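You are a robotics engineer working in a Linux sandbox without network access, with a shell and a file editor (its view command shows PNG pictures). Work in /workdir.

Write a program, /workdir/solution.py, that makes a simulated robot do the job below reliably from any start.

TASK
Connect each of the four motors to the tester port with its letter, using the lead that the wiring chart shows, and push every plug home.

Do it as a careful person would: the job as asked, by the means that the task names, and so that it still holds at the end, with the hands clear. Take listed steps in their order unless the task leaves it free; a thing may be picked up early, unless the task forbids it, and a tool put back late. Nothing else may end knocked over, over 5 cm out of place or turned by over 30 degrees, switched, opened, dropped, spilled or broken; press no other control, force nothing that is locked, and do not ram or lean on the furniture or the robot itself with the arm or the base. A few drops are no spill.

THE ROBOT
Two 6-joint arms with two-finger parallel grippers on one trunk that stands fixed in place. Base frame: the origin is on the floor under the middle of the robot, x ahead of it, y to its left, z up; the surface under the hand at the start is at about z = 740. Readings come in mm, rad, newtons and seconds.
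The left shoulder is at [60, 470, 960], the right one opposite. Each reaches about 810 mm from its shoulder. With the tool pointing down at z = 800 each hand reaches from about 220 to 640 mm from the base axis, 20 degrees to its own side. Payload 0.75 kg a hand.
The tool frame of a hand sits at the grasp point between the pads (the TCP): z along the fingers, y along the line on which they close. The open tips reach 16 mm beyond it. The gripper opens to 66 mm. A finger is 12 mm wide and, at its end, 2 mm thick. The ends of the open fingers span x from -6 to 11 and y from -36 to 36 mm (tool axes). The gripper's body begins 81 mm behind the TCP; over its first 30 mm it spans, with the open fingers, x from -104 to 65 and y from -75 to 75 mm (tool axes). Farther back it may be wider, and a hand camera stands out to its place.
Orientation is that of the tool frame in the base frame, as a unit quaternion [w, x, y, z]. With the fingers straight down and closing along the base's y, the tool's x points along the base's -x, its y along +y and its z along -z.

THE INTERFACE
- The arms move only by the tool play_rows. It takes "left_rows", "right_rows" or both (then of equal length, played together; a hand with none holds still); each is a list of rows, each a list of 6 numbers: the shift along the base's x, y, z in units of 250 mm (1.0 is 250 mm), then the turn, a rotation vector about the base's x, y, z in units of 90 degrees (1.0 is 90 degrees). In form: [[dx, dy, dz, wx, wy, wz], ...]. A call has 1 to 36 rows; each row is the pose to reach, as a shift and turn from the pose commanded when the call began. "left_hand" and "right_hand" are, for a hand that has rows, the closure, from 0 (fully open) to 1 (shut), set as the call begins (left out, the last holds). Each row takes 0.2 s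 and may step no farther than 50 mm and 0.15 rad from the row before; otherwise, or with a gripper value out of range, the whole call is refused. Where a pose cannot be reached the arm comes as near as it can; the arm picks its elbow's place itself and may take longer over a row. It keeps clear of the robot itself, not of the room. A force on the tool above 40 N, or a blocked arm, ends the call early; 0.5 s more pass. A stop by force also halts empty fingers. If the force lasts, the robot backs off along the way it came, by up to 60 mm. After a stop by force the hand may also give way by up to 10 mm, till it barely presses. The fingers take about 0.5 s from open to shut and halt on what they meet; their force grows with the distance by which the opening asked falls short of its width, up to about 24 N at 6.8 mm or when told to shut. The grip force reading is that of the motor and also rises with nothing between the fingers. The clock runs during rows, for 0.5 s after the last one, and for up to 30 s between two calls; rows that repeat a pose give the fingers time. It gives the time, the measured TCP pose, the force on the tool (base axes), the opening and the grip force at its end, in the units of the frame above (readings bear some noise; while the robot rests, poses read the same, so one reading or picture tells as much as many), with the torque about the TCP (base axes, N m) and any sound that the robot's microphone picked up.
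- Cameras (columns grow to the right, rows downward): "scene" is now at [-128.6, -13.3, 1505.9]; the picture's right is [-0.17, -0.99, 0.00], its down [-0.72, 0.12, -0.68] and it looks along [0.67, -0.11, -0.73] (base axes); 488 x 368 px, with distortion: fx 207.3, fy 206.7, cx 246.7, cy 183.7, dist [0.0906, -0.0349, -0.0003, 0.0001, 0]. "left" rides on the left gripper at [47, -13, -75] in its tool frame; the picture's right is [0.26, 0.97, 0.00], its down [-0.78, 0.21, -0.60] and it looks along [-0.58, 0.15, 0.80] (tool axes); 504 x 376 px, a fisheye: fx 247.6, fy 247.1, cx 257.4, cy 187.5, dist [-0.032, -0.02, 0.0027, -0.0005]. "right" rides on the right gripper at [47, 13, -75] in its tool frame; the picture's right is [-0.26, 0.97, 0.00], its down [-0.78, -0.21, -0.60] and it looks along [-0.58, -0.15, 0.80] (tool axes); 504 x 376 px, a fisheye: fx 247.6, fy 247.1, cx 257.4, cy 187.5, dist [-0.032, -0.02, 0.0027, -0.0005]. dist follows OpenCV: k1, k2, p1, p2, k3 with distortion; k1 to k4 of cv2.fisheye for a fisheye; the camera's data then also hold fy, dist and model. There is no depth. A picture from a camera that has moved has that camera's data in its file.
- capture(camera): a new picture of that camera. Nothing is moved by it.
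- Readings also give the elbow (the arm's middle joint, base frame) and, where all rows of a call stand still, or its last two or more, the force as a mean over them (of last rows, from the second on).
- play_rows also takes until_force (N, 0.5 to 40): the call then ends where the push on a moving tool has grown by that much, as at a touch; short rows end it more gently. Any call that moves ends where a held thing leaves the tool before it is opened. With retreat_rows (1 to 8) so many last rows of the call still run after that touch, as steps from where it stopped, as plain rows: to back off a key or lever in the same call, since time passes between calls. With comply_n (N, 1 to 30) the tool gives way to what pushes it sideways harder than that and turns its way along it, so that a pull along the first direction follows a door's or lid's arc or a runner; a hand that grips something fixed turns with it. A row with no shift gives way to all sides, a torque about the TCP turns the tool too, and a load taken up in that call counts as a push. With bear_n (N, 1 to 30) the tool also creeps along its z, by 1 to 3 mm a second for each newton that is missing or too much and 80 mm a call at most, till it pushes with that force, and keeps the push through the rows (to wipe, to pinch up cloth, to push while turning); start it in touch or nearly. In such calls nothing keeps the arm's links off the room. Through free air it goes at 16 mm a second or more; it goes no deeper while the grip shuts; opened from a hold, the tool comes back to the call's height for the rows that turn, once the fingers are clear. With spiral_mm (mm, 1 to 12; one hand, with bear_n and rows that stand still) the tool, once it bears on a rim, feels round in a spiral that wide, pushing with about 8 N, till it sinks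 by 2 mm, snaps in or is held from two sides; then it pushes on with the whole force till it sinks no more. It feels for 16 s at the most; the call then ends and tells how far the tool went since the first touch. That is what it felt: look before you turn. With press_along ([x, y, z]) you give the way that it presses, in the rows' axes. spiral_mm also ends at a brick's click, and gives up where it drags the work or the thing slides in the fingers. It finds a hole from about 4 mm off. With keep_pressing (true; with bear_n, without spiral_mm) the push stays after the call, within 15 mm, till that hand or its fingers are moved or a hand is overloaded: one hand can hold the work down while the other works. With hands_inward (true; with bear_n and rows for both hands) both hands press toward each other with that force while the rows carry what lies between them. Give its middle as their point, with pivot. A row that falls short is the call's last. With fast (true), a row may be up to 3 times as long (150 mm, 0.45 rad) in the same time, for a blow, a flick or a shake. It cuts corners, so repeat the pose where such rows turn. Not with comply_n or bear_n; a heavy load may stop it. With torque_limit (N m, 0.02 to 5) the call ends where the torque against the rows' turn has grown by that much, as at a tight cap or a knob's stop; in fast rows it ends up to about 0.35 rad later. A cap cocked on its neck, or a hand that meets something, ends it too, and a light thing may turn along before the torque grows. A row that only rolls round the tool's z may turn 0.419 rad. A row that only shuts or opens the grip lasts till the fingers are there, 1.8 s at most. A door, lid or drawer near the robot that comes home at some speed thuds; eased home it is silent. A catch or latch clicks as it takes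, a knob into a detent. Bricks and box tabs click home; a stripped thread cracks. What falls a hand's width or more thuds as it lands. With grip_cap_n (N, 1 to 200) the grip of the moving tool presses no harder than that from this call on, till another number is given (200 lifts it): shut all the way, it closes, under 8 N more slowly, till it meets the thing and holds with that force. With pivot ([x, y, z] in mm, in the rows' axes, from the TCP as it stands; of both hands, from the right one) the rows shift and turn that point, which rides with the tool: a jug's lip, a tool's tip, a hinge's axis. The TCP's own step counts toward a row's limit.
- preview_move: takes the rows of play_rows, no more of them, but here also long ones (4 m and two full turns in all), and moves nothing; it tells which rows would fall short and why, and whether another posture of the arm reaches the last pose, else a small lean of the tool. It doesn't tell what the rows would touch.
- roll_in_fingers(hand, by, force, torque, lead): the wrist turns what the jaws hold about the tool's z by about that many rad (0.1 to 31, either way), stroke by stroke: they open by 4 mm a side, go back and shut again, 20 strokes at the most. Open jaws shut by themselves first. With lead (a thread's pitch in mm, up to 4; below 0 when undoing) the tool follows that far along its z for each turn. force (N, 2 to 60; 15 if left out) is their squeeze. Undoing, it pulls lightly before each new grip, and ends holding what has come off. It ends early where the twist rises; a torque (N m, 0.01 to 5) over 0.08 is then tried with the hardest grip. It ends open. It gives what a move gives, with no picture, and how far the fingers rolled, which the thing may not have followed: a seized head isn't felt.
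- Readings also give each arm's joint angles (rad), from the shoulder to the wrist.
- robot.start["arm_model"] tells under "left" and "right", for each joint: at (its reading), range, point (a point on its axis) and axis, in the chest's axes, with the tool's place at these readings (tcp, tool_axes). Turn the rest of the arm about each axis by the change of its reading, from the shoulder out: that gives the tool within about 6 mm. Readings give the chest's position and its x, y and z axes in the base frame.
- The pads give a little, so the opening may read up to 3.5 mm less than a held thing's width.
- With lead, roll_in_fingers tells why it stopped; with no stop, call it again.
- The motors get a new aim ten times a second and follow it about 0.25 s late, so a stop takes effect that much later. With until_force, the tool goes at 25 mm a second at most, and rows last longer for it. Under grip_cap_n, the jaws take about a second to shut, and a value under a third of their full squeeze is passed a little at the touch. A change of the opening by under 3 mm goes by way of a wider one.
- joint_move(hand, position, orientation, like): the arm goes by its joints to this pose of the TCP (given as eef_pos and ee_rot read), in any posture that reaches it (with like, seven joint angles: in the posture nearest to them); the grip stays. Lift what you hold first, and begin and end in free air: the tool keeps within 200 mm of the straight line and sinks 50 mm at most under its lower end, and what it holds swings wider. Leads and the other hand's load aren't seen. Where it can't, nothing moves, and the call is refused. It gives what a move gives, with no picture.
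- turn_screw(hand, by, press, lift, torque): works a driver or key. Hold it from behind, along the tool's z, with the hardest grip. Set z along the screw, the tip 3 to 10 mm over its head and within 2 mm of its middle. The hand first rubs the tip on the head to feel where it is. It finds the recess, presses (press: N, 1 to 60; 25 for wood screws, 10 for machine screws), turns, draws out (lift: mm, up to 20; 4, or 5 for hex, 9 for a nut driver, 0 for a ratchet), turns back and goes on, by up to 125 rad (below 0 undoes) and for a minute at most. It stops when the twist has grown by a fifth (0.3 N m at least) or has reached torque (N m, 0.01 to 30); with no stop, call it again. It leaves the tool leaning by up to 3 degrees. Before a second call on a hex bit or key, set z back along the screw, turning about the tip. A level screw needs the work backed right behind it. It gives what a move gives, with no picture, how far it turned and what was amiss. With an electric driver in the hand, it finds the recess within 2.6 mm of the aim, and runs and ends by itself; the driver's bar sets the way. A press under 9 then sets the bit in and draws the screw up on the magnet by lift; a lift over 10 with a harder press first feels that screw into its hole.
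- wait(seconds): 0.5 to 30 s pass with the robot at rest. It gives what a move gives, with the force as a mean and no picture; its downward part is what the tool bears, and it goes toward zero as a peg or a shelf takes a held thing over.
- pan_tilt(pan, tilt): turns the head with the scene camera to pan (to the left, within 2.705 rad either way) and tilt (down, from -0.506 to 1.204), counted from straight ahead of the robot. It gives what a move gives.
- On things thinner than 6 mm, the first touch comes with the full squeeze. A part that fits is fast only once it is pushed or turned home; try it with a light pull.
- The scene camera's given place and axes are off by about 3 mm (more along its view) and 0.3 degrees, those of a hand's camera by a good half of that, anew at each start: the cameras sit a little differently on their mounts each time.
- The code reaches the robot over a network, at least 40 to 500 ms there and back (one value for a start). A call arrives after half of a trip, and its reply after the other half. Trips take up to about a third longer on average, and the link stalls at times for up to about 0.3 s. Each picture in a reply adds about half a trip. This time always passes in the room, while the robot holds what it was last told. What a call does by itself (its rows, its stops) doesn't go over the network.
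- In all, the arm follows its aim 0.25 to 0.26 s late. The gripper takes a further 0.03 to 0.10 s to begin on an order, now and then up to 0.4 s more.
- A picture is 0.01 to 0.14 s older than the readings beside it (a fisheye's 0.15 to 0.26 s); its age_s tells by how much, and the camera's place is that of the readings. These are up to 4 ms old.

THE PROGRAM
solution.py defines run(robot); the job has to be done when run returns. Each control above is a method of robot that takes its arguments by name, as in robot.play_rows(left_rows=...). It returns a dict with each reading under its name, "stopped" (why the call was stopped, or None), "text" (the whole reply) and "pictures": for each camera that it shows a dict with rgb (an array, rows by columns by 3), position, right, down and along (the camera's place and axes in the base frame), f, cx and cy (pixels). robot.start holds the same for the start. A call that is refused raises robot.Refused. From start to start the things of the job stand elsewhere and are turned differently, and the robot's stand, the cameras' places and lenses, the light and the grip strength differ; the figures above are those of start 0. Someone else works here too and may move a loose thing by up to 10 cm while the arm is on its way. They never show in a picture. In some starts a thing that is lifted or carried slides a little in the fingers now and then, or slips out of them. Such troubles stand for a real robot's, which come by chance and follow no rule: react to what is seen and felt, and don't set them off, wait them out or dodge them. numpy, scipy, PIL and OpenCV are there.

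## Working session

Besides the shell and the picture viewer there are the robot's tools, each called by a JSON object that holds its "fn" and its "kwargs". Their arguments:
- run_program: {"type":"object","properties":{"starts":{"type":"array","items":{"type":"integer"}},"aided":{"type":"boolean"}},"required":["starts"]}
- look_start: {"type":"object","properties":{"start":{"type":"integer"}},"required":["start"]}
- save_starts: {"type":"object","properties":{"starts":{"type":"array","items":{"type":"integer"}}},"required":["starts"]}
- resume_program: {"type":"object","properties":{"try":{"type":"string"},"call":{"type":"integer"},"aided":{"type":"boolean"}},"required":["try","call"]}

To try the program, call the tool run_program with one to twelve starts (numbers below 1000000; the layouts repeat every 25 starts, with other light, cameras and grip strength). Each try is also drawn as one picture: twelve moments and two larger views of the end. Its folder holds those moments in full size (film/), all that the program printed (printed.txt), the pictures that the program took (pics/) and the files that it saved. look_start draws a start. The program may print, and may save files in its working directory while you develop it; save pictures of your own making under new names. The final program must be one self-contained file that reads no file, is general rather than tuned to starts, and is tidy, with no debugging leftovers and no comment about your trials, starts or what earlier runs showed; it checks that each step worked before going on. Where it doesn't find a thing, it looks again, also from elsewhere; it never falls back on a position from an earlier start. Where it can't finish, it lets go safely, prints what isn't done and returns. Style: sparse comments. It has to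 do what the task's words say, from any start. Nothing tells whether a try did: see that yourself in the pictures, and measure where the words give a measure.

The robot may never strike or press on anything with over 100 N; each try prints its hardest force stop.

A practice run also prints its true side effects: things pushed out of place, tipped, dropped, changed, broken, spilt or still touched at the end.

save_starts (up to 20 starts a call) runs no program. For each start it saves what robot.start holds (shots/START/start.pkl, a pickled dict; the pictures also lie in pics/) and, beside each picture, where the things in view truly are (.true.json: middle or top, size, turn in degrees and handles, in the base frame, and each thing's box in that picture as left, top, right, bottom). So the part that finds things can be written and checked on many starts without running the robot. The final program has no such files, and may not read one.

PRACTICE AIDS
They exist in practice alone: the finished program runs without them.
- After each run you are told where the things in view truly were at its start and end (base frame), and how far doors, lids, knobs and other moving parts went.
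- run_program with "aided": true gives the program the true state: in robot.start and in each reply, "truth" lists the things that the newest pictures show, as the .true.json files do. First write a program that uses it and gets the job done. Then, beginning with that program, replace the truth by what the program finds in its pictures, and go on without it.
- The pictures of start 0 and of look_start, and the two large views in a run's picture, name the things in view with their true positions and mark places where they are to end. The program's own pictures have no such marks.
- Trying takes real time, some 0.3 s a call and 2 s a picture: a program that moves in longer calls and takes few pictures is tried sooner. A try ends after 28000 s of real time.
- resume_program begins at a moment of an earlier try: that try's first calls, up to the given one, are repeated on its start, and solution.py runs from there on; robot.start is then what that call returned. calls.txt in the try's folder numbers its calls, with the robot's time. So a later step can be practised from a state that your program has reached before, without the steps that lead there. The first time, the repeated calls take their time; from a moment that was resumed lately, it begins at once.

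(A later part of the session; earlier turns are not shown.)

```bash
cd /workdir; cat src/e_arm.py; cat src/d_plug.py
```

```text
# Sections through a finger: place along the tool's z, extent in x, extent outward from the pad.
FINGER = np.array([(16, -2, 7, 0, 2), (-29, -14, 19, 3.5, 15), (-44, -23, 20, 6, 27), (-47, -24, 26, 6, 26),
                   (-54, -26, 26, 7, 26), (-63, -19, 24, 8, 23), (-81, -22, 16, 7, 30)])
TIP = np.array([7.0, 0, 16])
DOWN = np.diag([-1.0, 1, -1])


def fingers(opening):
    """Both fingers as convex pieces, in the tool's axes."""
    sections = [corners((x0, y0, z), (x1, y1, z))[::2] + Y * opening / 2 for z, x0, x1, y0, y1 in FINGER]
    return [np.vstack(pair) * [1, side, 1] for pair in zip(sections, sections[1:]) for side in (-1, 1)]


def pointing(place, yaw=0, pitch=0):
    return Pose(place, rot(Z * yaw * DEG) @ rot(-Y * pitch * DEG) @ DOWN)


def skirting(aims):
    """The aims after the first, changed so that the wrist passes its straight position within one row."""
    def bent(q, angle):
        return np.r_[q[:4], np.copysign(max(abs(angle), 0.055), angle), q[5]]
    rows = []
    for a, b in zip(aims, aims[1:]):
        if a[4] * b[4] < 0:
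            rows += [bent(a, 0.01 * a[4]), bent(a, 0.01 * b[4])]
        rows.append(bent(b, b[4]))
    return rows


class Chain:
    """The kinematics of one arm, with its six moving joints."""
    USED = [0, 1, 3, 4, 5, 6]

    def __init__(self, start, side):
        model = start['arm_model'][side]
        chest = Pose(start['chest position'], np.transpose(start['chest axes']))
        self.home = np.array(model['at'])[self.USED]
        self.limits = np.array(model['range'])[self.USED]
        self.points = chest(np.array(model['point'])[self.USED])
        self.axes = np.array([unit(chest.R @ a) for a in np.array(model['axis'])[self.USED]])
        self.tool = chest @ Pose(model['tcp'], squared_up(np.transpose(model['tool_axes'])))
        self.wrist = self.tool.inv()(self.points[4])

    def forward(self, q):
        pose = Pose((0, 0, 0))
        for axis, point, turn in zip(self.axes, self.points, q - self.home):
            R = rot(axis * turn)
            pose = pose @ Pose(point - R @ point, R)
        return pose @ self.tool

    def levers(self, q, point):
        """How each joint moves a point of the tool, in mm per rad."""
        here = self.forward(q)(point)
        return np.array([self.forward(q + 1e-4 * d)(point) - here for d in np.eye(6)]) / 1e-4

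    def inverse(self, pose, flipped=False):
        a, (shoulder, elbow, wrist) = self.axes, self.points[[1, 2, 4]]
        upper, fore, goal = elbow - shoulder, wrist - elbow, pose(self.wrist) - shoulder
        bend = (goal @ goal - upper @ upper - fore @ fore) / (2 * norm(upper) * norm(fore))
        now = angle_about(a[2], upper, fore)
        d0 = angle_about(a[0], wrist - shoulder, goal)
        d2 = np.sign(now) * np.arccos(np.clip(bend, -1, 1)) - now
        R0, R2 = rot(a[0] * d0), rot(a[2] * d2)
        d1 = angle_about(a[1], upper + R2 @ fore, R0.T @ goal)
        rest = (R0 @ rot(a[1] * d1) @ R2).T @ pose.R @ self.tool.R.T
        now = angle_about(a[4], a[3], a[5])
        d4 = np.sign(-now if flipped else now) * np.arccos(np.clip(a[3] @ rest @ a[5], -1, 1)) - now
        R4 = rot(a[4] * d4)
        d3 = angle_about(a[3], R4 @ a[5], rest @ a[5])
        d5 = angle_about(a[5], a[4], (rot(a[3] * d3) @ R4).T @ rest @ a[4])
        return (self.home + [d0, d1, d2, d3, d4, d5] + np.pi) % (2 * np.pi) - np.pi

    def margin(self, q, flipping=False):
        """The least room left to a joint limit, a straight elbow or a straight wrist (rad)."""
        room = np.minimum(q - self.limits[:, 0], self.limits[:, 1] - q).min()
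        return min(room, q[2] - 0.35, abs(q[4]) - 0.15 + flipping)


class Arm:
    # Unknowns that pictures of the rig reveal: joint offsets, base shift, camera shift and turn.
    DOUBT = np.r_[0.015, 0.02, 0.025, 0.05, 0.05, 0.05, 10, 10, 4, [1.6] * 3, [0.004] * 3]
    FRICTION = np.array([0.0024, 0.003, 0.005, 0.0025, 0.004, 0.002])
    WEIGHT = np.array([0, 4.1e-5, 2.7e-5, 7e-5, 5e-5, 0])

    def __init__(self, robot, side):
        self.robot, self.side = robot, side
        self.sign = 1 if side == 'left' else -1
        self.chain = Chain(robot.start, side)
        self.error, self.doubt = np.zeros(15), np.diag(self.DOUBT ** 2)
        self.heard_pop = False
        self.note(robot.start)
        self.commanded, self.aim, self.fixed_at = None, self.q, self.q
        self.white, self.tips_found = None, False
        self.mount = self.read.inv() @ View(robot.start['pictures'][side]).read

    def note(self, reply):
        w, x, y, z = reply[self.side + '_ee_rot']
        self.read = Pose(reply[self.side + '_eef_pos'], Rotation.from_quat([x, y, z, w]).as_matrix())
        self.flipped = reply[self.side + '_joint angles'][5] < 0
        self.q = self.chain.inverse(self.read, self.flipped)
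        self.force = np.array(reply[self.side + '_contact_force'], float)
        self.opening = reply[self.side + '_opening']
        self.reply = reply
        self.heard_pop |= 'pop' in reply.get('heard', '')

    def tool_at(self, q, error=None):
        error = self.error if error is None else error
        return self.chain.forward(q + error[:6]).shifted(error[6:9])

    def camera_at(self, q, error=None):
        error = self.error if error is None else error
        return self.tool_at(q, error) @ self.mount.nudged(error[9:])

    @property
    def pose(self):
        return self.tool_at(self.q)

    def joints_for(self, pose, flipped=False):
        return self.chain.inverse(pose.shifted(-self.error[6:9]), flipped) - self.error[:6]

    def look(self, rig):
        view = View(self.robot.capture(camera=self.side)['pictures'][self.side])
        self.read = view.read @ self.mount.inv()
        self.q = self.chain.inverse(self.read, self.flipped)
        view.pose = self.camera_at(self.q)
        view.hide([self.pose(piece) for piece in fingers(self.opening)])
        if not view.balance(rig.mat) and self.white is not None:
            view.white = self.white
        self.white = view.white
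        return view

    def find_tips(self, view):
        """Corrects the camera's place on the hand by where the fingertips appear."""
        eye = self.mount.nudged(self.error[9:])
        shape = cv2.GaussianBlur(1 - np.float32(view.silhouette(fingers(self.opening), pose=eye)), (0, 0), 1.2)
        rim = cv2.GaussianBlur(shape * (1 - shape), (0, 0), 1.5) > 0.01
        tips, seen = [], []
        for tip in (TIP + Y * self.opening / 2, TIP - Y * self.opening / 2):
            uv = view.project(tip, eye)
            low, high = np.int32(uv) - 24, np.int32(uv) + 24
            scores = correlate(np.sqrt(cut(view.grey, low - 14, high + 14)) * 20, cut(shape, low, high),
                               cut(rim, low, high) > 0)
            if best := summit(scores, 0.85):
                tips.append(tip)
                seen.append(uv + best[0])
        if len(tips) < 2:
            return False

        def misses(change):
            return (view.project(tips, self.mount.nudged((self.error + change)[9:])) - seen) / 0.5
        change, self.doubt = robust_fit(misses, np.zeros(15), self.doubt)
        self.error = self.error + change
        view.pose = self.camera_at(self.q)
        return True

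    def fix(self, view, rig, rough=False):
        """Corrects the arm's model, and with it the view's pose, by the rig's marks."""
        travel = np.abs(self.q - self.fixed_at)
        doubt = self.doubt + np.diag(np.r_[0.002 ** 2 + 0.008 ** 2 * np.minimum(travel, 1), np.zeros(9)])
        change, seen = np.zeros(15), []
        for reach, least in ((None, None), (4, 0.8), (2, 0.87)):
            if reach is None:
                seen = rig.search(view, *((45, (-6, -3, 0, 3, 6)) if rough else (12, (0,))))
            else:
                seen = rig.sightings(view, reach, least)
            if len(seen) < (3 + (reach is None) if rough else 1):
                view.pose = self.camera_at(self.q)
                return []
            points = np.array([mark.pose.p for mark, _, _ in seen])
            uv, sigma = np.array([s[1] for s in seen]), np.array([[s[2]] for s in seen])

            def misses(change):
                return (view.project(points, self.camera_at(self.q, self.error + change)) - uv) / sigma
            change, left = robust_fit(misses, change, doubt)
            view.pose = self.camera_at(self.q, self.error + change)
        agreeing = [s[0] for s, miss in zip(seen, misses(change)) if norm(miss) < 4]
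        self.error, self.doubt, self.fixed_at = self.error + change, left, self.q
        return agreeing

    def lead(self, q, way=0):
        """How far each joint has to be aimed off its goal, against weight and friction."""
        sag = self.WEIGHT * self.chain.levers(q, (0, 0, -100))[:, 2]
        return sag + way * (self.FRICTION + 0.6 * np.abs(sag))

    def hop(self, q, way=0):
        """Goes by the joints; this also sets the commanded pose, which rows count from, to a known one."""
        self.aim = q + self.lead(q, way)
        self.commanded = self.chain.forward(self.aim)
        x, y, z, w = Rotation.from_matrix(self.commanded.R).as_quat()
        self.note(self.robot.joint_move(hand=self.side, position=self.commanded.p.tolist(), orientation=[w, x, y, z],
                                        like=np.insert(q, 2, 0).tolist()))

    def sync(self):
        if self.commanded is None:
            with suppress(self.robot.Refused):
                self.hop(self.q)

    def rows(self, aims):
        rows = [np.zeros(6)]
        for q in aims:
            row = self.chain.forward(q).minus(self.commanded)
            if norm(row[3:] - rows[-1][3:]) > np.pi:
                row[3:] -= 2 * np.pi * unit(row[3:])
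            rows.append(row)
        return {self.side + '_rows': (np.array(rows[1:]) / np.repeat([250, np.pi / 2], 3)).tolist()}

    def send(self, rows, opening=None, **options):
        if opening is not None:
            options[self.side + '_hand'] = float(np.clip(1 - opening / 66, 0, 1))
        try:
            self.note(self.robot.play_rows(**rows, **options))
        except self.robot.Refused as refusal:
            self.commanded = None
            raise Mishap(str(refusal)) from refusal
        if self.reply['stopped'] or 'out of reach' in self.reply['text'] or 'bear_n' in options:
            self.commanded = None

    def stay(self, **options):
        self.send({self.side + '_rows': [[0] * 6] * 3}, **options)

    def play(self, aims, opening=None):
        """Plays rows that aim the joints at these angles, as far as the arm can follow them."""
        for i in range(0, len(aims), 26):
            self.send(self.rows(aims[i:i + 26]), opening)
            if self.reply['stopped']:
                raise Mishap(self.reply['stopped'])
            if not self.commanded:
                return self.sync()
            self.aim = aims[i:i + 26][-1]
            self.commanded = self.chain.forward(self.aim)

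    def would_reach(self, path):
        self.sync()
        picked = [path[i] for i in np.unique(np.linspace(0, len(path) - 1, 30).astype(int))]
        return 'would fall short' not in self.robot.preview_move(**self.rows(picked))['text']

    def spaced(self, a, b, pace):
        """Joint angles from a to b, close enough together for rows."""
        move = self.chain.forward(b).minus(self.chain.forward(a))
        count = int(max(norm(move[:3]) / pace, norm(move[3:]) / 0.11, np.abs(b - a).max() / 0.16)) + 1
        if count == 1:
            return [b]
        stops = np.linspace(a, b, count + 1)
        return [q for c, d in zip(stops, stops[1:]) for q in self.spaced(c, d, 1.15 * pace if pace < 38 else pace)]

    def follow(self, path, pace=30, opening=None):
        """Goes through joint angles."""
        self.sync()
        aims, way, last = [self.aim], np.zeros(6), self.q
        for q in [q for a, b in zip([self.q] + path, path) for q in self.spaced(a, b, pace)]:
            moving = np.abs(q - last) > 0.0007
            way, last = np.where(moving, np.sign(q - last), way), np.where(moving, q, last)
            aims += self.spaced(aims[-1], q + self.lead(q, 0.9 * way), 48)
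        self.play(skirting(aims), opening)
        if norm(self.pose.p - self.tool_at(path[-1]).p) > 25:
            self.commanded = None
            raise Shortfall(f'the {self.side} hand fell short of its goal')

    def line(self, *goals):
        """Joint angles along straight lines of the tool."""
        path, start = [], self.pose
        for goal in goals:
            move = goal.minus(start)
            count = int(max(norm(move[:3]) / 30, norm(move[3:]) / 0.1)) + 1
            path += [self.joints_for(start.nudged(move * (i + 1) / count), self.flipped) for i in range(count)]
            start = goal
        return path

    def move(self, *goals, **options):
        self.follow(self.line(*goals), **options)

    def approach(self, goal, run_up, within, step=None):
        """Comes to the goal with every joint in motion, again and again while friction leaves the tool off it."""
        q, trim = self.joints_for(goal, self.flipped), np.zeros(6)
        back = self.joints_for(goal.shifted(run_up), self.flipped) - q
        back = np.sign(back) * np.maximum(np.abs(back), self.FRICTION / within)
        for gain in (0.9, 0.6, 0.5, 0.4, 0.4, 0.3, 0.3, 0.3):
            (step or self.glide)(q + trim, back)
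            miss = norm(np.cross(goal.p - self.pose.p, unit(run_up)))
            if miss < within:
                break
            trim += gain * (q - self.q)
        return miss

    def glide(self, q, back):
        self.follow([q + back], 12)
        self.follow([q], 4)

    def inch(self, q, back):
        """Like glide, but by the joints, which is more exact than rows."""
        try:
            self.hop(q + back, np.sign(back))
            self.hop(q, -0.9 * np.sign(back))
        except self.robot.Refused:
            self.commanded = None
            self.glide(q, back)

    def sweep(self, goal, arch, flipped=False):
        """Joint angles that turn the wrist evenly while the tool follows an arch to the goal."""
        start, end, origin = self.q, self.joints_for(goal, flipped), self.pose.p
        count = int(max(norm(goal.p - origin) / 40, np.abs(end - start).max() / 0.25)) + 2
        path, bend = [], np.zeros(6)
        for t in np.arange(1, count) / count:
            point = origin + t * (goal.p - origin) + np.sin(np.pi * t) * arch
            for _ in range(4):
                q = start + t * (end - start) + bend
                J = self.chain.levers(q, (0, 0, 0))[:3]
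                bend[:3] += np.linalg.solve(J @ J.T + 900 * np.eye(3), J @ (point - self.tool_at(q).p))
            path.append(start + t * (end - start) + bend)
        return path + [end]


# A plug's axes: x toward its nose, y across its width, z through its thickness.
BODY_LOW, BODY_HIGH, ROUNDING = np.array([-16.0, -8.1, -5.65]), np.array([7.0, 8.1, 5.65]), 0.5
NOSE_LOW, NOSE_HIGH = np.array([7.0, -6.2, -2.8]), np.array([15.0, 6.2, 2.8])
BOOT_LOW, BOOT_HIGH = np.array([-23.5, -3.0, -3.0]), np.array([-16.0, 3.0, 3.0])
BODY = corners(BODY_LOW, BODY_HIGH)
NOSE, BOOT = corners(NOSE_LOW, NOSE_HIGH), corners(BOOT_LOW, BOOT_HIGH)
STUB = corners((-36, -1.6, -2.6), (-24, 1.6, 0.6))
SEATED, TOUCHING = Pose(-8.0 * X), Pose(-15.0 * X)


def lying(place, heading, on_edge=False):
    R = rot(Z * heading) @ rot(X * np.pi / 2 * on_edge)
    return Pose((place[0], place[1], TABLE + (8.5 if on_edge else 6.0)), R)


def crosses(eye, points, low, high):
    """Whether the sight lines from the eye to the points pass through a box."""
    d = points - eye + 1e-9
    a, b = (low - eye) / d, (high - eye) / d
    enter, leave = np.minimum(a, b).max(-1), np.maximum(a, b).min(-1)
    return (enter < leave) & (enter < 1) & (leave > 0)


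def sketch(view, pose, low, high):
    """Blurred silhouettes of a plug's body, lead, nose and boot in a box of the picture."""
    size = tuple(int(v) for v in high - low)
    labels = np.zeros((size[1] * 3, size[0] * 3), np.uint8)
    parts = sorted(enumerate((BODY, STUB, NOSE, BOOT), 1),
                   key=lambda part: -norm(pose(part[1].mean(0)) - view.pose.p))
    for label, points in parts:
        uv = (view.project(pose(points)) - low) * 3 + 1
        cv2.fillConvexPoly(labels, cv2.convexHull(np.int32(np.clip(uv, -3000, 3000) * 8)), label, shift=3)
    layers = np.dstack([labels == i for i in (1, 2, 3, 4)]).astype(np.float32)
    return cv2.GaussianBlur(cv2.resize(layers, size, interpolation=cv2.INTER_AREA), (0, 0), 1.1)


def match_plug(view, colour, pose, slack):
    """Slides a plug of this pose by up to slack mm over the picture: best score and shift."""
    scale = view.f[0] / norm(pose.p - view.pose.p)
    uv = view.project(pose(np.vstack([NOSE, BODY, STUB])))
    rim, reach = int(2 + 4 * scale), int(1 + slack * scale)
    low, high = uv.min(0).astype(int) - rim - 1, uv.max(0).astype(int) + rim + 3
    if max(high - low) > 350:
        return 0.0, np.zeros(2)
    shrink = max(1, int(scale))
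    layers = sketch(view, pose, low, high)
    solid = np.uint8(layers[..., [0, 2, 3]].sum(2) > 0.3)
    window = np.maximum(cv2.dilate(solid, np.ones((2 * rim + 1,) * 2)), layers[..., 1] > 0.1)
    shape = layers[..., 0] + 0.8 * layers[..., 1]
    seen, share, light = (cut(image, low - reach, high + reach) for image in
                          (view.clear, view.share(colour), view.rgb.min(2) / view.white.min()))

    def slide(image, kernel):
        return cv2.matchTemplate(image[::shrink, ::shrink], np.float32(kernel[::shrink, ::shrink]), cv2.TM_CCORR)
    share, area = share * seen, (shape[::shrink, ::shrink] ** 2).sum()
    expected = 0.8 * slide(seen, shape ** 2) + 0.2 * area
    score = 2 * slide(share, shape) / (expected + slide(share * share, window) + 1e-6)
    nose, boot = ((slide(np.minimum(light, 1.3) * seen, layers[..., i]) + 1.5) / (slide(seen, layers[..., i]) + 2)
                  for i in (2, 3))
    score *= 0.85 + 0.15 * np.clip(1.5 * (nose - boot), -1, 1)
    _, best, _, at = cv2.minMaxLoc(score)
    return best, np.array(at) * shrink - reach


def find_plugs(view, colour, low, high, edgewise=False):
    """Plugs of a colour that lie on the bench within a rectangle: (score, pose), best first."""
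    pitch = 2.0
    xs, ys = (np.arange(a - 30, b + 30, pitch) for a, b in zip(low, high))
    grid = np.dstack([*np.meshgrid(xs, ys), np.full((len(ys), len(xs)), TABLE + 7)])
    top = view.sample(view.share(colour) * view.clear, view.project(grid))
    blob = cv2.GaussianBlur(top, (0, 0), 5 / pitch) - cv2.GaussianBlur(top, (0, 0), 22 / pitch)
    blob *= (grid[..., :2] >= low).all(2) & (grid[..., :2] <= high).all(2)
    peaks = np.argwhere((blob == cv2.dilate(blob, np.ones((11, 11)))) & (blob > 0.16))
    found = []
    for i, j in sorted(peaks, key=lambda at: -blob[tuple(at)])[:5]:
        def trial(place, heading, on_edge, slack):
            pose = lying(place, heading, on_edge) @ Pose(4.5 * X)
            score, shift = match_plug(view, colour, pose, slack)
            middle = pose(-4.5 * X)
            return score, view.on_level(view.project(middle) + shift, middle[2]), heading, on_edge
        best = max((trial(grid[i, j], h * DEG, False, 9) for h in range(0, 360, 15)), key=lambda t: t[0])
        score, place, heading, on_edge = max(
            (trial(best[1], best[2] + h * DEG, e, 4) for h in range(-12, 13, 4) for e in range(1 + edgewise)),
            key=lambda t: t[0])
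        pose = lying(place, heading, on_edge) @ Pose(4.5 * X)
        found.append((score, pose))
    found.sort(key=lambda f: -f[0])
    return [f for n, f in enumerate(found) if all(norm(f[1].p - g[1].p) > 16 for g in found[:n])]


def outline(eye):
    """Points on the outline of a plug's body as seen from the eye, and their outward normals."""
    low, high = BODY_LOW + ROUNDING, BODY_HIGH - ROUNDING
    points, normals = [], []
    for k in range(3):
        i, j = (k + 1) % 3, (k + 2) % 3
        for a, sa in ((low[i], -1), (high[i], 1)):
            for b, sb in ((low[j], -1), (high[j], 1)):
                if (sa * (eye[i] - a) > 0) != (sb * (eye[j] - b) > 0):
                    p = np.zeros((int(high[k] - low[k]) - 1, 3))
                    p[:, i], p[:, j], p[:, k] = a, b, np.linspace(low[k] + 1, high[k] - 1, len(p))
                    n = unit(np.cross(np.eye(3)[k], p[0] - eye))
                    n *= np.sign(n[i] * sa + n[j] * sb)
                    points.append(p + ROUNDING * n)
                    normals.append(np.tile(n, (len(p), 1)))
    points, normals = np.vstack(points), np.vstack(normals)
    hidden = (crosses(eye, points, NOSE_LOW - [-1, 1, 1], NOSE_HIGH + 1)
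              | crosses(eye, points, BOOT_LOW - [15, 1, 1], BOOT_HIGH + [-1, 1, 1]))
    return points[~hidden], normals[~hidden]


def fit_plug(view, colour, prior, spread, start=None, reaches=(7, 4, 3)):
    """Fits a plug's outline; spread is the prior's uncertainty in the plug's axes (mm, degrees).

    Returns the pose and the length of outline, in mm, that agrees with it."""
    tint, share = view.tint(colour), view.share(colour)
    covariance = np.diag(np.r_[spread[:3], np.multiply(spread[3:], DEG)] ** 2)
    x = (prior.inv() @ (start or prior)).minus(Pose((0, 0, 0)))

    def placed(x):
        return prior @ Pose(x[:3], rot(x[3:]))
    for reach in reaches:
        pose = placed(x)
        points, normals = outline(pose.inv()(view.pose.p))
        uv = view.project(pose(points))
        out = view.project(pose(points + 0.3 * normals)) - uv
        out /= np.linalg.norm(out, axis=1, keepdims=True)
        steps = np.arange(-reach - 2, reach + 2.1, 0.5)
        line = uv[:, None] + steps[:, None] * out[:, None]
        side = out[:, None, ::-1] * [1, -1]
        profile = sum(view.sample(tint, line + s * side) for s in (-1, 0, 1)) / 3
        drop = cv2.GaussianBlur(profile[:, :-4] - profile[:, 4:], (5, 1), 1.2)
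        member = view.sample(share, line)
        leaves = cv2.dilate(member[:, :-4] - member[:, 4:], np.ones((1, 7))) > 0.2
        at = np.clip((drop * leaves).argmax(1), 1, drop.shape[1] - 2)
        row = np.arange(len(at))
        a, b, c = (drop[row, at + d] for d in (-1, 0, 1))
        good = (b > 0.03) & (b >= a) & (b >= c) & leaves[row, at]
        for d in (-3, 3):
            good &= view.sample(view.open, line[row, at + 2] + d * out) > 0.99
        if good.sum() < 12:
            return pose, 0
        edge = uv + out * (steps[at + 2] + 0.25 * (a - c) / np.minimum(a - 2 * b + c, -1e-6))[:, None]
        points, edge, out = points[good], edge[good], out[good]

        def misses(x):
            return ((view.project(placed(x)(points)) - edge) * out).sum(1, keepdims=True) / 0.6
        x, _ = robust_fit(misses, x, covariance, 1.0)
    return placed(x), int((np.abs(misses(x)) < 1.5).sum())
```

```bash
cd /workdir; cat src/c_rig.py; cat dev/dbg2.py; cat dev/xlib.py; cat dev/ed.py; cat dev/sm.py
```

```text
# The test rig, measured from the middle of the row of ports at bench level.
PORT_Y, PORT_Z = (57.0, 19.0, -19.0, -57.0), 35.0
MOTOR_Y, SOCKET_X, SOCKET_Z = (210.2, 128.0, -128.0, -210.2), -27.3, 37.9
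LABEL_X, FLAG_Z = -21.4, 90.0
LETTERS = 'XYZE'
Site = namedtuple('Site', 'kind index')
SITES = [Site(kind, i) for kind in ('motor', 'port') for i in range(4)]
GLYPHS = {
    'X': [(25, -50), (0, -10), (-25, -50), (-47, -50), (-13, 3), (-44, 50), (-22, 50), (0, 15),
          (22, 50), (44, 50), (14, 3), (47, -50)],
    'Y': [(10, -9), (10, -50), (-10, -50), (-10, -9), (-46, 50), (-24, 50), (0, 8), (24, 50), (46, 50)],
    'Z': [(40, -50), (-40, -50), (-40, -35), (14, 34), (-35, 34), (-35, 50), (37, 50), (37, 35),
          (-17, -34), (40, -34)],
    'E': [(-39, -50), (-39, 50), (40, 50), (40, 34), (-18, 34), (-18, 9), (36, 9), (36, -8),
          (-18, -8), (-18, -34), (43, -34), (43, -50)]}
TEXELS = 8


def rectangle(width, height):
    return np.array([(-width, -height), (width, -height), (width, height), (-width, height)]) / 2


def pattern(ground, *outlines):
    """A texture, 40 mm square, whose shade flips inside each of the nested outlines."""
    side = 40 * TEXELS + 1
    image = np.full((4 * side, 4 * side), 255 * ground, np.uint8)
    for i, outline in enumerate(outlines):
        cv2.fillPoly(image, [np.int32((outline + 20) * TEXELS * 4 + 2)], 255 * ((ground + i + 1) % 2))
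    return cv2.resize(image, (side, side), interpolation=cv2.INTER_AREA).astype(np.float32) / 255


def glyph(letter, width, height):
    return np.array(GLYPHS[letter]) * [width / 100, height / 100]


def distinctness(scores):
    second, best = np.sort(scores)[-2:]
    return min(best - second, best - 0.6)


def assign(scores):
    """One letter for each row of scores, or none if the reading is in doubt."""
    rows, columns = linear_sum_assignment(scores, maximize=True)
    sure = sum(np.argmax(scores[i]) == j and distinctness(scores[i]) > 0.1 for i, j in zip(rows, columns))
    return [LETTERS[j] for j in columns] if sure == len(rows) else []


class Mark:
    """A flat light-and-dark pattern on the rig."""

    def __init__(self, kind, index, pose, size, texture):
        self.kind, self.index, self.pose, self.size, self.texture = kind, index, pose, size, texture

    def expect(self, view):
        """Where and how the mark should appear: box corners, picture and mask."""
        eye = self.pose.inv() @ view.pose
        if eye.p[2] < 0.2 * norm(eye.p) or -eye.p @ eye.R[:, 2] < 0.5 * norm(eye.p):
            return None
        uv = view.project(self.pose(np.c_[rectangle(*self.size), np.zeros(4)]))
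        low = np.maximum(uv.min(0).astype(int) - 3, 0)
        high = np.minimum(uv.max(0).astype(int) + 5, view.size)
        if min(high - low) < 10:
            return None
        box = np.s_[low[1]:high[1], low[0]:high[0]]
        d = view.rays[box] @ eye.R.T
        slope = (d[..., :2] / np.maximum(-d[..., 2:], 1e-3)).astype(np.float32)
        place = (eye.p[:2] + slope * eye.p[2]).astype(np.float32)
        fine = (cv2.resize(place, None, fx=4, fy=4) + 20) * TEXELS
        image = cv2.remap(self.texture, fine, None, cv2.INTER_LINEAR, borderMode=cv2.BORDER_REPLICATE)
        image = cv2.GaussianBlur(cv2.resize(image, place.shape[1::-1], interpolation=cv2.INTER_AREA), (0, 0), 1)
        mask = (np.abs(place) < np.array(self.size) / 2).all(2)
        if self.kind == 'foot label':
            mask &= place[..., 1] - 6 * slope[..., 1] < 12
        whole = mask.sum()
        mask &= view.clear[box] & ~view.leads()[box]
        if mask.sum() < max(40, min(0.5 * whole, 600)) or image[mask].std() < 0.15:
            return None
        return low, high, image, mask

    def scores(self, view, reach):
        expected = self.expect(view)
        if expected is None:
            return None
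        low, high, image, mask = expected
        return correlate(cut(view.grey, low - reach, high + reach), image, mask)

    def spot(self, view, reach, least):
        """The mark's middle in the picture and its uncertainty, or None."""
        scores = self.scores(view, reach)
        best = None if scores is None else summit(scores, least)
        return best and (view.project(self.pose.p) + best[0], 0.15 + 4 * (1 - best[1]))


class Rig:
    LEVEL = np.array([-Y, X, Z]).T
    UPRIGHT = np.array([-Y, Z, -X]).T

    def __init__(self, pose):
        self.pose = pose
        self.letters, self.evidence = {}, {site: np.zeros(4) for site in SITES}
        hole = rectangle(13.8, 6.8)
        port, socket = pattern(0, rectangle(23, 17), hole), pattern(1, hole)
        self.marks = []
        for i in range(4):
            self.add('port', i, (0, PORT_Y[i], PORT_Z), self.LEVEL, (30, 24), port)
            self.add('socket', i, (SOCKET_X, MOTOR_Y[i], SOCKET_Z), self.UPRIGHT, (20.5, 14.5), socket)
        self.mat = pose([(x, y, 0) for x in range(-300, -45, 8) for y in range(-330, 290, 8)])

    def add(self, kind, index, place, axes, size, texture):
        self.marks.append(Mark(kind, index, self.pose @ Pose(place, axes), size, texture))

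    def lettering(self, site, letter):
        """The marks that this letter would make at a port or a motor."""
        kind, i = site
        if kind == 'port':
            specs = [('port letter', (-25.4, PORT_Y[i], PORT_Z), self.LEVEL, (28, 24), 0, (19.6, 20))]
        else:
            specs = [('head label', (LABEL_X, MOTOR_Y[i], 57), self.UPRIGHT, (18.5, 17), 1, (13.5, 14.2)),
                     ('foot label', (LABEL_X, MOTOR_Y[i], 16), self.UPRIGHT, (23, 18), 1, (14.5, 15.2))]
        return [Mark(name, i, self.pose @ Pose(place, axes), size, pattern(ground, glyph(letter, *type_size)))
                for name, place, axes, size, ground, type_size in specs]

    def read(self, view):
        """Reads the letters in view; returns whether all are known."""
        for site in SITES:
            for marks in zip(*(self.lettering(site, letter) for letter in LETTERS)):
                maps = [mark.scores(view, 2) for mark in marks]
                if all(m is not None for m in maps):
                    self.evidence[site] = max(self.evidence[site], np.max(maps, (1, 2)), key=distinctness)
        for sites in (SITES[:4], SITES[4:]):
            if sites[0] not in self.letters:
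                for site, letter in zip(sites, assign([self.evidence[site] for site in sites])):
                    self.name(site, letter)
        return len(self.letters) == len(SITES)

    def name(self, site, letter):
        self.letters[site] = letter
        self.marks += self.lettering(site, letter)

    def site(self, kind, letter):
        return next(site for site in SITES if site.kind == kind and self.letters[site] == letter)

    def mouth(self, site):
        """A socket's mouth, with the axes of a plug in it: along, across, and its top."""
        kind, i = site
        if kind == 'port':
            return self.pose @ Pose((0, PORT_Y[i], PORT_Z), np.array([-Z, -Y, -X]).T)
        return self.pose @ Pose((SOCKET_X, MOTOR_Y[i], SOCKET_Z))

    def search(self, view, reach, rolls):
        """Matches all marks together, for a camera whose pose is only roughly known."""
        start, best = view.pose, (0, [])
        for roll in rolls:
            view.pose = start @ Pose((0, 0, 0), rot(Z * roll * DEG))
            maps = [(m, np.maximum(s, 0) ** 3) for m in self.marks if (s := m.scores(view, reach)) is not None]
            if not maps:
                continue
            total = cv2.GaussianBlur(sum(cv2.dilate(s, np.ones((5, 5))) for _, s in maps), (0, 0), 1)
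            if total.max() > best[0]:
                low = np.array(cv2.minMaxLoc(total)[3]) - 4
                peaks = [(m, cv2.minMaxLoc(cut(s, low, low + 9))) for m, s in maps]
                best = total.max(), [(m, view.project(m.pose.p) + low + peak[3] - reach, 1.5)
                                     for m, peak in peaks if peak[1] > 0.65 ** 3]
        view.pose = start
        return best[1]

    def sightings(self, view, reach, least):
        return [(m, *seen) for m in self.marks if (seen := m.spot(view, reach, least))]


def find_rig(view):
    """The rig's pose from the orange flags on its motors, or None."""
    pitch = 3.0
    xs, ys = np.arange(380, 700, pitch), np.arange(-520, 520, pitch)
    grid = np.dstack([*np.meshgrid(xs, ys), np.full((len(ys), len(xs)), TABLE + FLAG_Z)])
    orange = cv2.GaussianBlur(view.sample(view.share('orange'), view.project(grid)), (0, 0), 6 / pitch)
    peaks = (orange == cv2.dilate(orange, np.ones((11, 11)))) & (orange > 0.12)
    flags, best = grid[peaks][np.argsort(-orange[peaks])[:10], :2], (np.inf, None)
    for four in combinations(sorted(flags, key=lambda flag: -flag[1]), 4):
        middle = np.mean(four, 0)
        along = unit(np.array(MOTOR_Y) @ (four - middle))
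        miss = np.abs(four - middle - np.outer(MOTOR_Y, along)).max()
        if miss < min(12, best[0]):
            best = miss, Pose((*middle, TABLE), rot(Z * np.arctan2(-along[0], along[1])))
    return best[1]


def read_chart(view, rig):
    """For each coloured bar of the chart in view, how well each letter fits the motor's box at its left end."""
    board = rig.pose @ Pose((172, 0, 133), rot(Y * 30 * DEG) @ Rig.UPRIGHT)
    across, up = np.meshgrid(np.arange(-380, 200), np.arange(200, -200, -1))
    uv = view.project(board(np.dstack([across, up, 0 * up])))
    clear = view.sample(view.clear, uv) > 0.99
    bars = {}
    for colour in LEADS:
        mask = np.uint8((view.sample(view.share(colour), uv) > 0.5) & clear)
        count, labels, stats, _ = cv2.connectedComponentsWithStats(cv2.morphologyEx(mask, cv2.MORPH_OPEN, np.ones((5, 9))))
        long = [i for i in range(1, count) if stats[i, 2] > 36 and 6 < stats[i, 4] / stats[i, 2] < 22]
        if long:
            rows, columns = np.nonzero(labels == min(long, key=lambda i: stats[i, 0]))
            slope = np.polyfit(columns, rows, 1)
            left = np.percentile(columns, 1)
            bars[colour] = np.array([left, np.polyval(slope, left)]), slope[0]
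    if len(bars) < 3:
        return {}
    ends = np.array(sorted((end for end, _ in bars.values()), key=lambda end: end[1]))
    row = min(np.diff(ends, axis=0), key=norm) / 63
    along = unit([1, np.median([slope for _, slope in bars.values()])]) * norm(row)
    grey, scores = view.sample(view.grey, uv), {}
    letters = [cv2.GaussianBlur(pattern(0, glyph(letter, 16.5, 18.5)), (0, 0), 1.3 * TEXELS)
               [::-TEXELS, ::TEXELS][6:-6, 8:-8] for letter in LETTERS]
    for colour, (end, _) in bars.items():
        warp = np.c_[along, row, end - 39 * along - 28 * row]
        box = cv2.warpAffine(grey, warp, (41, 41), flags=cv2.WARP_INVERSE_MAP | cv2.INTER_LINEAR)
        scores[colour] = np.array([correlate(box, letter, letter > -1).max() for letter in letters])
    return scores




# ---- development tracing ----
import pickle, time, traceback, sys, types
np.set_printoptions(suppress=True, linewidth=190, precision=1)
LOG = []
class Spy:
    def __init__(s, robot):
        s._r = robot; s.start = robot.start; s.Refused = robot.Refused; s.truth = robot.start.get('truth'); s.n = 0; s.t = 0
        LOG.append(('start', {}, robot.start))
    def __getattr__(s, name):
        def call(**kw):
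            try: r = getattr(s._r, name)(**kw); s.n += 1
            except s.Refused as e: say('  ! REFUSED', name, str(e)[:100]); raise
            if r.get('truth') is not None: s.truth = r['truth']
            s.t = r.get('time_s', s.t)
            LOG.append((name, kw, r))
            known = ('time_s', 'left_', 'right_', 'chest', 'head pan', 'left joints', 'right joints', 'taken', 'stops so')
            ex = [l[:200] for l in r.get('text', '').split('\n') if l and not l.startswith(known)]
            if ex and not (name == 'preview_move' and 'short' not in ex[0]): say('  !', name, ex)
            return r
        return call
SPY = None
TRACE = open('trace.txt', 'w')
_print = print
def say(*a): _print(f'[{SPY.n} {SPY.t:.0f}s]', *a, file=TRACE, flush=True)
def print(*a): say('>>', *a)
def hd(p): return np.r_[p.p, heading(p) / DEG].round().astype(int).tolist()
def tp(colour): return [(*map(int, t['centre']), int((t['yaw'] + 270) % 360 - 180), t['tilt']) for t in SPY.truth or [] if t['name'] == colour + ' motor plug']
def df(a, b):
    d = (b.inv() @ a).minus(Pose((0, 0, 0))); return np.r_[d[:3], d[3:] / DEG]
VIEWS = []
def wrap(owner, name, after=None, before=None):
    f = owner[name] if isinstance(owner, dict) else getattr(owner, name)
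    def g(*a, **k):
        pre = before(*a, **k) if before else None
        r = f(*a, **k)
        if after: after(r, pre, *a, **k)
        return r
    owner.__setitem__(name, g) if isinstance(owner, dict) else setattr(owner, name, g)
G = globals()
def _fix(r, pre, arm, view, rig, **k):
    d = arm.pose.minus(pre); say('  fix', arm.side, len(r), np.r_[d[:3], d[3:] / DEG])
    VIEWS.append((len(LOG) - 1, arm.side, view.pose.p, view.pose.R, arm.pose.p, arm.pose.R, arm.opening, view.white))
wrap(Arm, 'fix', _fix, lambda arm, *a, **k: arm.pose)
wrap(Arm, 'find_tips', lambda r, pre, arm, v: say('  tips', r, arm.error[9:12]))
def _ap(r, pre, arm, g, run_up, w, *a):
    q = arm.joints_for(g); u = unit(run_up); out = []
    for name, kw, rep in LOG[pre + 2::2]:
        a = Arm.__new__(Arm); a.heard_pop = False; a.side, a.chain, a.error = arm.side, arm.chain, arm.error; a.note(rep); m = a.pose.p - g.p
        out.append(round(norm(m - u * (m @ u)), 1))
    say('  approach', out, arm.pose.p - g.p, 'F', arm.force)
wrap(Arm, 'approach', _ap, lambda *a: SPY.n)
wrap(Arm, 'stay', lambda r, pre, arm, **k: say('  stay', {a: b for a, b in k.items() if a != 'press_along'}, 'opening', arm.opening, 'moved', arm.pose.p - pre.p), lambda arm, **k: arm.pose)
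wrap(G, 'find_rig', lambda r, pre, v: say('rig', r and hd(r)))
wrap(G, 'fit_plug', lambda r, pre, v, c, prior, sp, *a, **k: sp[1] > 0.6 and sp[5] != 9 and say('  fit', r[1], df(r[0], prior), 'at', r[0].p, tp(c)))
wrap(G, 'crowding', lambda r, pre, v, c, p: norm(p.p - v.pose.p) < 190 and say('  crowding', int(r)))
wrap(G, 'stand_out', lambda r, pre, v, c, h: say('  out', c, h.p.round(), round(r, 1), tp(c)))
wrap(G, 'overlying', lambda r, pre, v, c, p: say('  over', c, p.round(), r))
def _bench(r, pre, b, c):
    if not pre: say('  bench', c, [(round(float(p.score), 2), hd(p.pose)) for p in r], tp(c))
wrap(Bench, 'plugs', _bench, lambda b, c: c in b.found)
def _att(job, step):
    keep(job)
    say('STEP', step.colour, 'CABLE' * step.by_cable, hd(step.place), step.grasp.arm.side, step.grasp[1:], step.site and job.name(step.site), step.spot and hd(step.spot))
wrap(Job, 'attempt', None, _att)
_m = sys.modules['solmod'] = types.ModuleType('solmod')
for _k, _c in list(G.items()):
    if isinstance(_c, type) and _c.__module__ == __name__: _c.__module__ = 'solmod'; setattr(_m, _k, _c)
SAVED = {}
def keep(job):
    SAVED[SPY.n] = pickle.dumps(dict(arms=[{k: v for k, v in a.__dict__.items() if k != 'robot'} for a in job.arms], rig=job.rig.pose, letters=job.rig.letters,
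                                     seated=job.room.seated, wiring=job.planner.wiring))
_run = run
def run(robot):
    global SPY
    SPY = Spy(robot); t0 = time.process_time()
    try:
        _run(SPY)
    except Exception:
        say(traceback.format_exc()); _print('CRASH')
    finally:
        say('END cpu', round(time.process_time() - t0))
        pickle.dump(LOG, open('log.pkl', 'wb')); pickle.dump(SAVED, open('state.pkl', 'wb')); pickle.dump(VIEWS, open('views.pkl', 'wb'))
def restore(robot, run, n):
    s = pickle.loads(pickle.load(open(f'/workdir/runs/{run}/state.pkl', 'rb'))[n])
    job = Job.__new__(Job); job.robot = robot; job.arms = []
    for d in s['arms']:
        a = Arm.__new__(Arm); a.__dict__.update(d); a.robot = robot; a.commanded = None; a.heard_pop = False; job.arms.append(a)
    job.rig = Rig(s['rig'])
    for site, l in s['letters'].items(): job.rig.name(site, l)
    job.room = Room(job.rig); job.room.seated = s['seated']; job.planner = Planner(job.arms, job.room, s['wiring'])
    job.held = job.bench = None; job.rechecked = []
    job.grasps = {site: (job.arms[int(site.index > 1)], hold(36)) for site in s['seated']}
    keep(job)
    return job
def sub(f,a,b,n=1):
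    f='/workdir/src/'+f+'.py'; s=open(f).read(); assert s.count(a)>=1,(f,a); open(f,'w').write(s.replace(a,b) if n==0 else s.replace(a,b,n))
def between(f,a,b,new):
    f='/workdir/src/'+f+'.py'; s=open(f).read(); i=s.index(a); j=s.index(b,i) if b else len(s); open(f,'w').write(s[:i]+new+s[j:])
import re,sys,glob
# compact story of each try
for pat in sys.argv[1:]:
  for d in sorted(glob.glob(f'/workdir/runs/{pat}*'),key=lambda d:int(d.split('start')[1])):
    out=[]; last=''
    for l in open(d+'/trace.txt'):
        m=re.match(r'\[(\d+) (\d+)s\] (.*)',l)
        if not m:
            if 'Error' in l: out.append(l.strip())
            continue
        n,t,x=m.groups(); x=x.strip()
        if x.startswith('STEP'):
            k=re.match(r'STEP (\w)\w+ (\w*) *\[.*?\] (\w)\w+ \(.*?\) (\w+ ?\w?)',x)
            out.append(f"\n  {n}:{k[1]}{k[3].upper()} {k[2]}{'move' if k[4].startswith('None') else k[4]}")
        elif 'since the first touch' in x: out.append('+' if 'snap' in x else 'PUSH' if last.startswith('stay') else 'MISS')
        elif x.startswith('>>') and 'chart' not in x and not re.match(r'>> (motor|port) .: \w+ lead',x): out.append(f'<{n} {x[3:110]}>')
        elif x.startswith('!') and 'preview' not in x and 'out of reach' not in x: out.append(f'!{n} {x[2:90]}')
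        elif x.startswith('END'): out.append(f'\n  END {t}s')
        last=x
    s=' '.join(out); s=re.sub(r'(\+|move) \n ',r'\1',s)
    print(d.split('/')[-1],s)
```

```bash
cd /workdir; python3 dev/sm.py 043; ls runs/043_start11 | head -20; cat dev/t59.py; cat dev/t25.py | head -40
```

```text
043_start0 
  30:gR move 46:gL motor Y + 77:gL port Y + 107:yR motor E + 137:yR port E + 167:rL motor X + 193:rL port X + 222:bR motor Z + 252:bR port Z + PUSH 
  END 545s
043_start1 
  34:gL move 56:gL motor Y + 92:gL port Y + 121:yR motor E + 156:yL port E + 184:bR motor Z MISS MISS MISS <240 blue lead: the plug has shifted too far in the fingers> 
  249:bR move 266:bR motor Z MISS + 308:bL port Z + 337:rL motor X + 371:rL port X !378 play_rows ['stopped in row 1 (left hand): the held thing left the tool; the commanded po <378 red lead: stopped in row 1 (left hand): the held thing left the tool; the commanded pose is now the measure> 
  385:rL port X + END 780s
043_start6 
  26:gL move 42:gL motor Y + 76:gL port Y MISS MISS MISS MISS <142 green lead: the plug did not go into port Y> 
  151:gL port Y + 194:rL motor X + 231:rR move 245:rL port X + 272:yR motor E MISS + 308:yR port E !320 play_rows ['heard: pop'] + <357 red lead: no longer home in motor X> 
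  362:rL motor X + 390:bR motor Z + 415:bR port Z + <454 red lead: no longer home in port X> 
  END 1004s
043_start7 
  26:gL motor Y + 55:gR port Y + 86:yR motor E + 120:yR port E + 147:rL motor X + 179:rL port X + 205:bR motor Z + 234:bR port Z + END 489s
043_start11 
  42:gL motor Y + 68:gL port Y MISS + 119:yR motor E + 146:yL port E !154 play_rows ['heard: pop'] + <186 green lead: no longer home in motor Y> 
  191:gL motor Y 
  212:gL motor Y 
  230:gL motor Y 
  246:gL motor Y 
  262:gL move <267 green lead: the fingers closed to 10.8 mm> 
  273:gL motor Y !284 play_rows ['heard: pop'] <304 green lead: no longer home in port Y> 
  307:gL motor Y 
  332:gL motor Y 
  374:gL motor Y 
  408:gL move 435:bR motor Z MISS MISS MISS + 509:bL port Z + 543:rL motor X + 571:rL port X + PUSH 
  608:gL motor Y 
  629:gL move 645:gL CABLEmove 659:gL move 673:gL motor Y 
  691:gL motor Y !707 play_rows ['heard: thud'] 
  711:gL motor Y <722 green lead: the fingers closed to 0.0 mm> 
  729:gL motor Y <738 green lead: the plug does not sit in the fingers as it should> 
  747:gL motor Y + 796:gR move <807 green lead: the fingers closed to 0.0 mm> 
  814:gR move <820 green lead: it is no longer where it was seen> 
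  826:gR move <829 green lead: it cannot be taken as it lies> 
  836:gR move <852 green lead: the right hand fell short of its goal> 
  859:gR move !870 play_rows ['stopped in row 8 (right hand): the force on the tool passed its limit at 40  <870 green lead: stopped in row 8 (right hand): the force on the tool passed its limit at 40 N (the readings are> 
  877:gR move <879 green lead: it cannot be taken as it lies> 
  885:gR move <888 green lead: it is no longer where it was seen> 
  895:gR move <898 green lead: it cannot be taken as it lies> 
  905:gR move <907 green lead: it cannot be taken as it lies> 
  913:gR move <928 green lead: the right hand fell short of its goal> 
  936:gR move <938 green lead: it cannot be taken as it lies> 
  944:gR move <947 green lead: it cannot be taken as it lies> 
  954:gR move <956 green lead: it cannot be taken as it lies> 
  962:gR move <965 green lead: it cannot be taken as it lies> 
  972:gR move <974 green lead: it cannot be taken as it lies> 
  980:gR move <983 green lead: it cannot be taken as it lies> 
  990:gR move <992 green lead: it cannot be taken as it lies> 
  998:gR move <1001 green lead: it cannot be taken as it lies> 
  1008:gR move <1010 green lead: it cannot be taken as it lies> 
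  1016:gR move <1040 green lead: the fingers closed to 0.0 mm> 
  1047:gR move <1049 green lead: it cannot be taken as it lies> <1052 stopping: too many tries have failed> <1052 port Y: NOT connected> 
  END 2068s
043_start12 
  30:gL motor Y MISS + 71:gR port Y + 97:yR motor E + 120:yR port E + 152:rL motor X MISS MISS <198 red lead: the plug has shifted too far in the fingers> 
  207:rR move 227:rL motor X + 260:rR port X + 290:bR motor Z + 315:bR port Z + END 651s
calls.txt
film
film.png
log.pkl
pics
printed.txt
solution.py
state.pkl
trace.txt
views.pkl
exec(open('/workdir/dev/lib.py').read())
import re
m_=sys.modules['solmod']=types.ModuleType('solmod')
for k,c in list(globals().items()):
    if isinstance(c,type): setattr(m_,k,c)
rows=[]
for f in sorted(sum([glob.glob(f'/workdir/runs/{p}_*/trace.txt') for p in sys.argv[1:]],[])):
    run=f.split('/')[-2]; S={k:pickle.loads(v) for k,v in pickle.load(open(f.replace('trace.txt','state.pkl'),'rb')).items()}
    T=open(f).read().split('STEP ')[1:]; ns=[int(n) for n in re.findall(r'\[(\d+) \d+s\] STEP',open(f).read())]
    for k,(n,t) in enumerate(zip(ns,T)):
        if k>13: break
        m=re.match(r'(\w+) (\w*) *\[(.*?)\] (\w)\w+ \(.*?\) (\w+ ?\w?)',t); p=np.array(eval(m[3])[:3],float); s=S[n]
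        x,y,_=s['rig'].inv()(p); best=(-999,None)
        for c in set(s['seated'].values()):
            ends=[(MOTOR_Y if kind=='motor' else PORT_Y)[i] for (kind,i),l in s['seated'].items() if l==c]
            if len(ends)==2:
                d=np.sqrt(330**2-np.ptp(ends)**2)/2; best=max(best,(min(x+d,y-min(ends),max(ends)-y),c))
        cr=re.findall(r'crowding (\d+)',t)
        if best[0]>-45 and 'stay' in t: rows.append((round(best[0]),best[1][0],run[1:].replace('start',''),n,m[1][0]+m[4].upper(),m[5],round(x),round(y),'cr',cr[:1],'POP'*('pop' in t),'NOTHOME'*('no longer home' in t)))
for r in sorted(rows): print(*r)
# top-down maps of all surveys:  t25.py run out [first last]
exec(open('/workdir/dev/lib.py').read())
run,out=sys.argv[1:3]; a,b=(map(int,sys.argv[3:5]) if len(sys.argv)>3 else (0,9999))
LOG,views,S,rig=load_run(run)
ys,xs=np.meshgrid(np.arange(400,-400,-1.6),np.arange(600,170,-1.6)); grid=np.dstack([xs,ys,np.full(xs.shape,744)])
ims=[]
for n in sorted(views):
    if n-1 in views and views[n].side!=views[n-1].side and a<=n<=b and views[n].tool.p[2]>940:
        acc=0;w=0
        for v in (views[n-1],views[n]):
            ww=v.sees(grid)*1.0/(np.linalg.norm(grid-v.pose.p,axis=2)/300)**12+1e-9
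            acc=acc+v.sample(np.float32(v.rgb/v.white),v.project(grid))*ww[...,None]; w=w+ww
        im=np.ascontiguousarray(np.uint8(np.clip((acc/w[...,None]).clip(0)**0.8*190,0,255))[...,::-1]); cv2.putText(im,str(n),(4,18),0,0.6,(0,255,255),2); ims.append(im)
while len(ims)%3: ims.append(np.zeros_like(ims[0]))
cv2.imwrite(out,np.vstack([np.hstack(ims[i:i+3]) for i in range(0,len(ims),3)]))
```

```bash
cd /workdir; python3 dev/t25.py 043_start11 /tmp/m11.png 0 200; python3 dev/t25.py 043_start6 /tmp/m6.png 0 460; python3 dev/t59.py 036 037 038 039 040 041 042 043 | tail -30
```

```text
-14 g 43_1 156 yL port E -148 166 cr ['0']  
-11 y 42_15 230 rL port X -86 -46 cr ['0']  
-7 y 36_10 207 rL port X -168 -102 cr ['0']  
-4 g 36_14 140 rL motor X -127 214 cr ['0']  
-3 g 36_17 135 yR port E -138 77 cr ['0']  
-1 g 43_7 120 yR port E -135 130 cr ['13']  
-1 r 36_14 232 yR port E -156 129 cr ['0']  
0 g 42_11 145 yL None  -134 146 cr ['29']  
1 y 43_7 179 rL port X -160 -84 cr ['21']  
7 g 42_16 290 bL port Z -127 34 cr ['0']  
8 g 42_11 350 bL None  -127 29 cr ['0']  
8 r 36_15 171 yL None  -107 65 cr ['79']  
14 g 36_10 153 yR port E -121 103 cr ['0']  
35 y 36_13 116 gR port Y -92 -93 cr ['92']  
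36 g 43_6 362 rL motor X -89 55 cr ['0']  
37 g 42_11 179 yL port E -97 126 cr ['9']  
40 g 43_1 308 bL port Z -95 87 cr ['0']  
42 g 36_16 171 yL port E -92 66 cr ['0']  
43 g 36_16 190 yL port E -92 63 cr ['0'] POP NOTHOME
43 g 36_3 99 rL motor X -91 156 cr ['0']  
43 g 42_16 144 yR port E -92 64 cr ['0']  
46 g 36_14 124 rL None  -76 164 cr ['0']  
50 g 43_6 308 yR port E -76 69 cr ['94'] POP NOTHOME
52 g 43_11 146 yL port E -63 158 cr ['0'] POP NOTHOME
53 g 42_11 131 yL None  -63 157 cr ['0']  
55 g 42_15 204 rL motor X -79 138 cr ['0']  
62 g 43_6 194 rL motor X -72 92 cr ['70']  
63 g 42_15 179 yR port E -51 82 cr ['0']  
71 b 36_13 338 yR motor E -64 -123 cr ['0']  
75 b 36_13 304 yR motor E -60 -124 cr ['118']  
```

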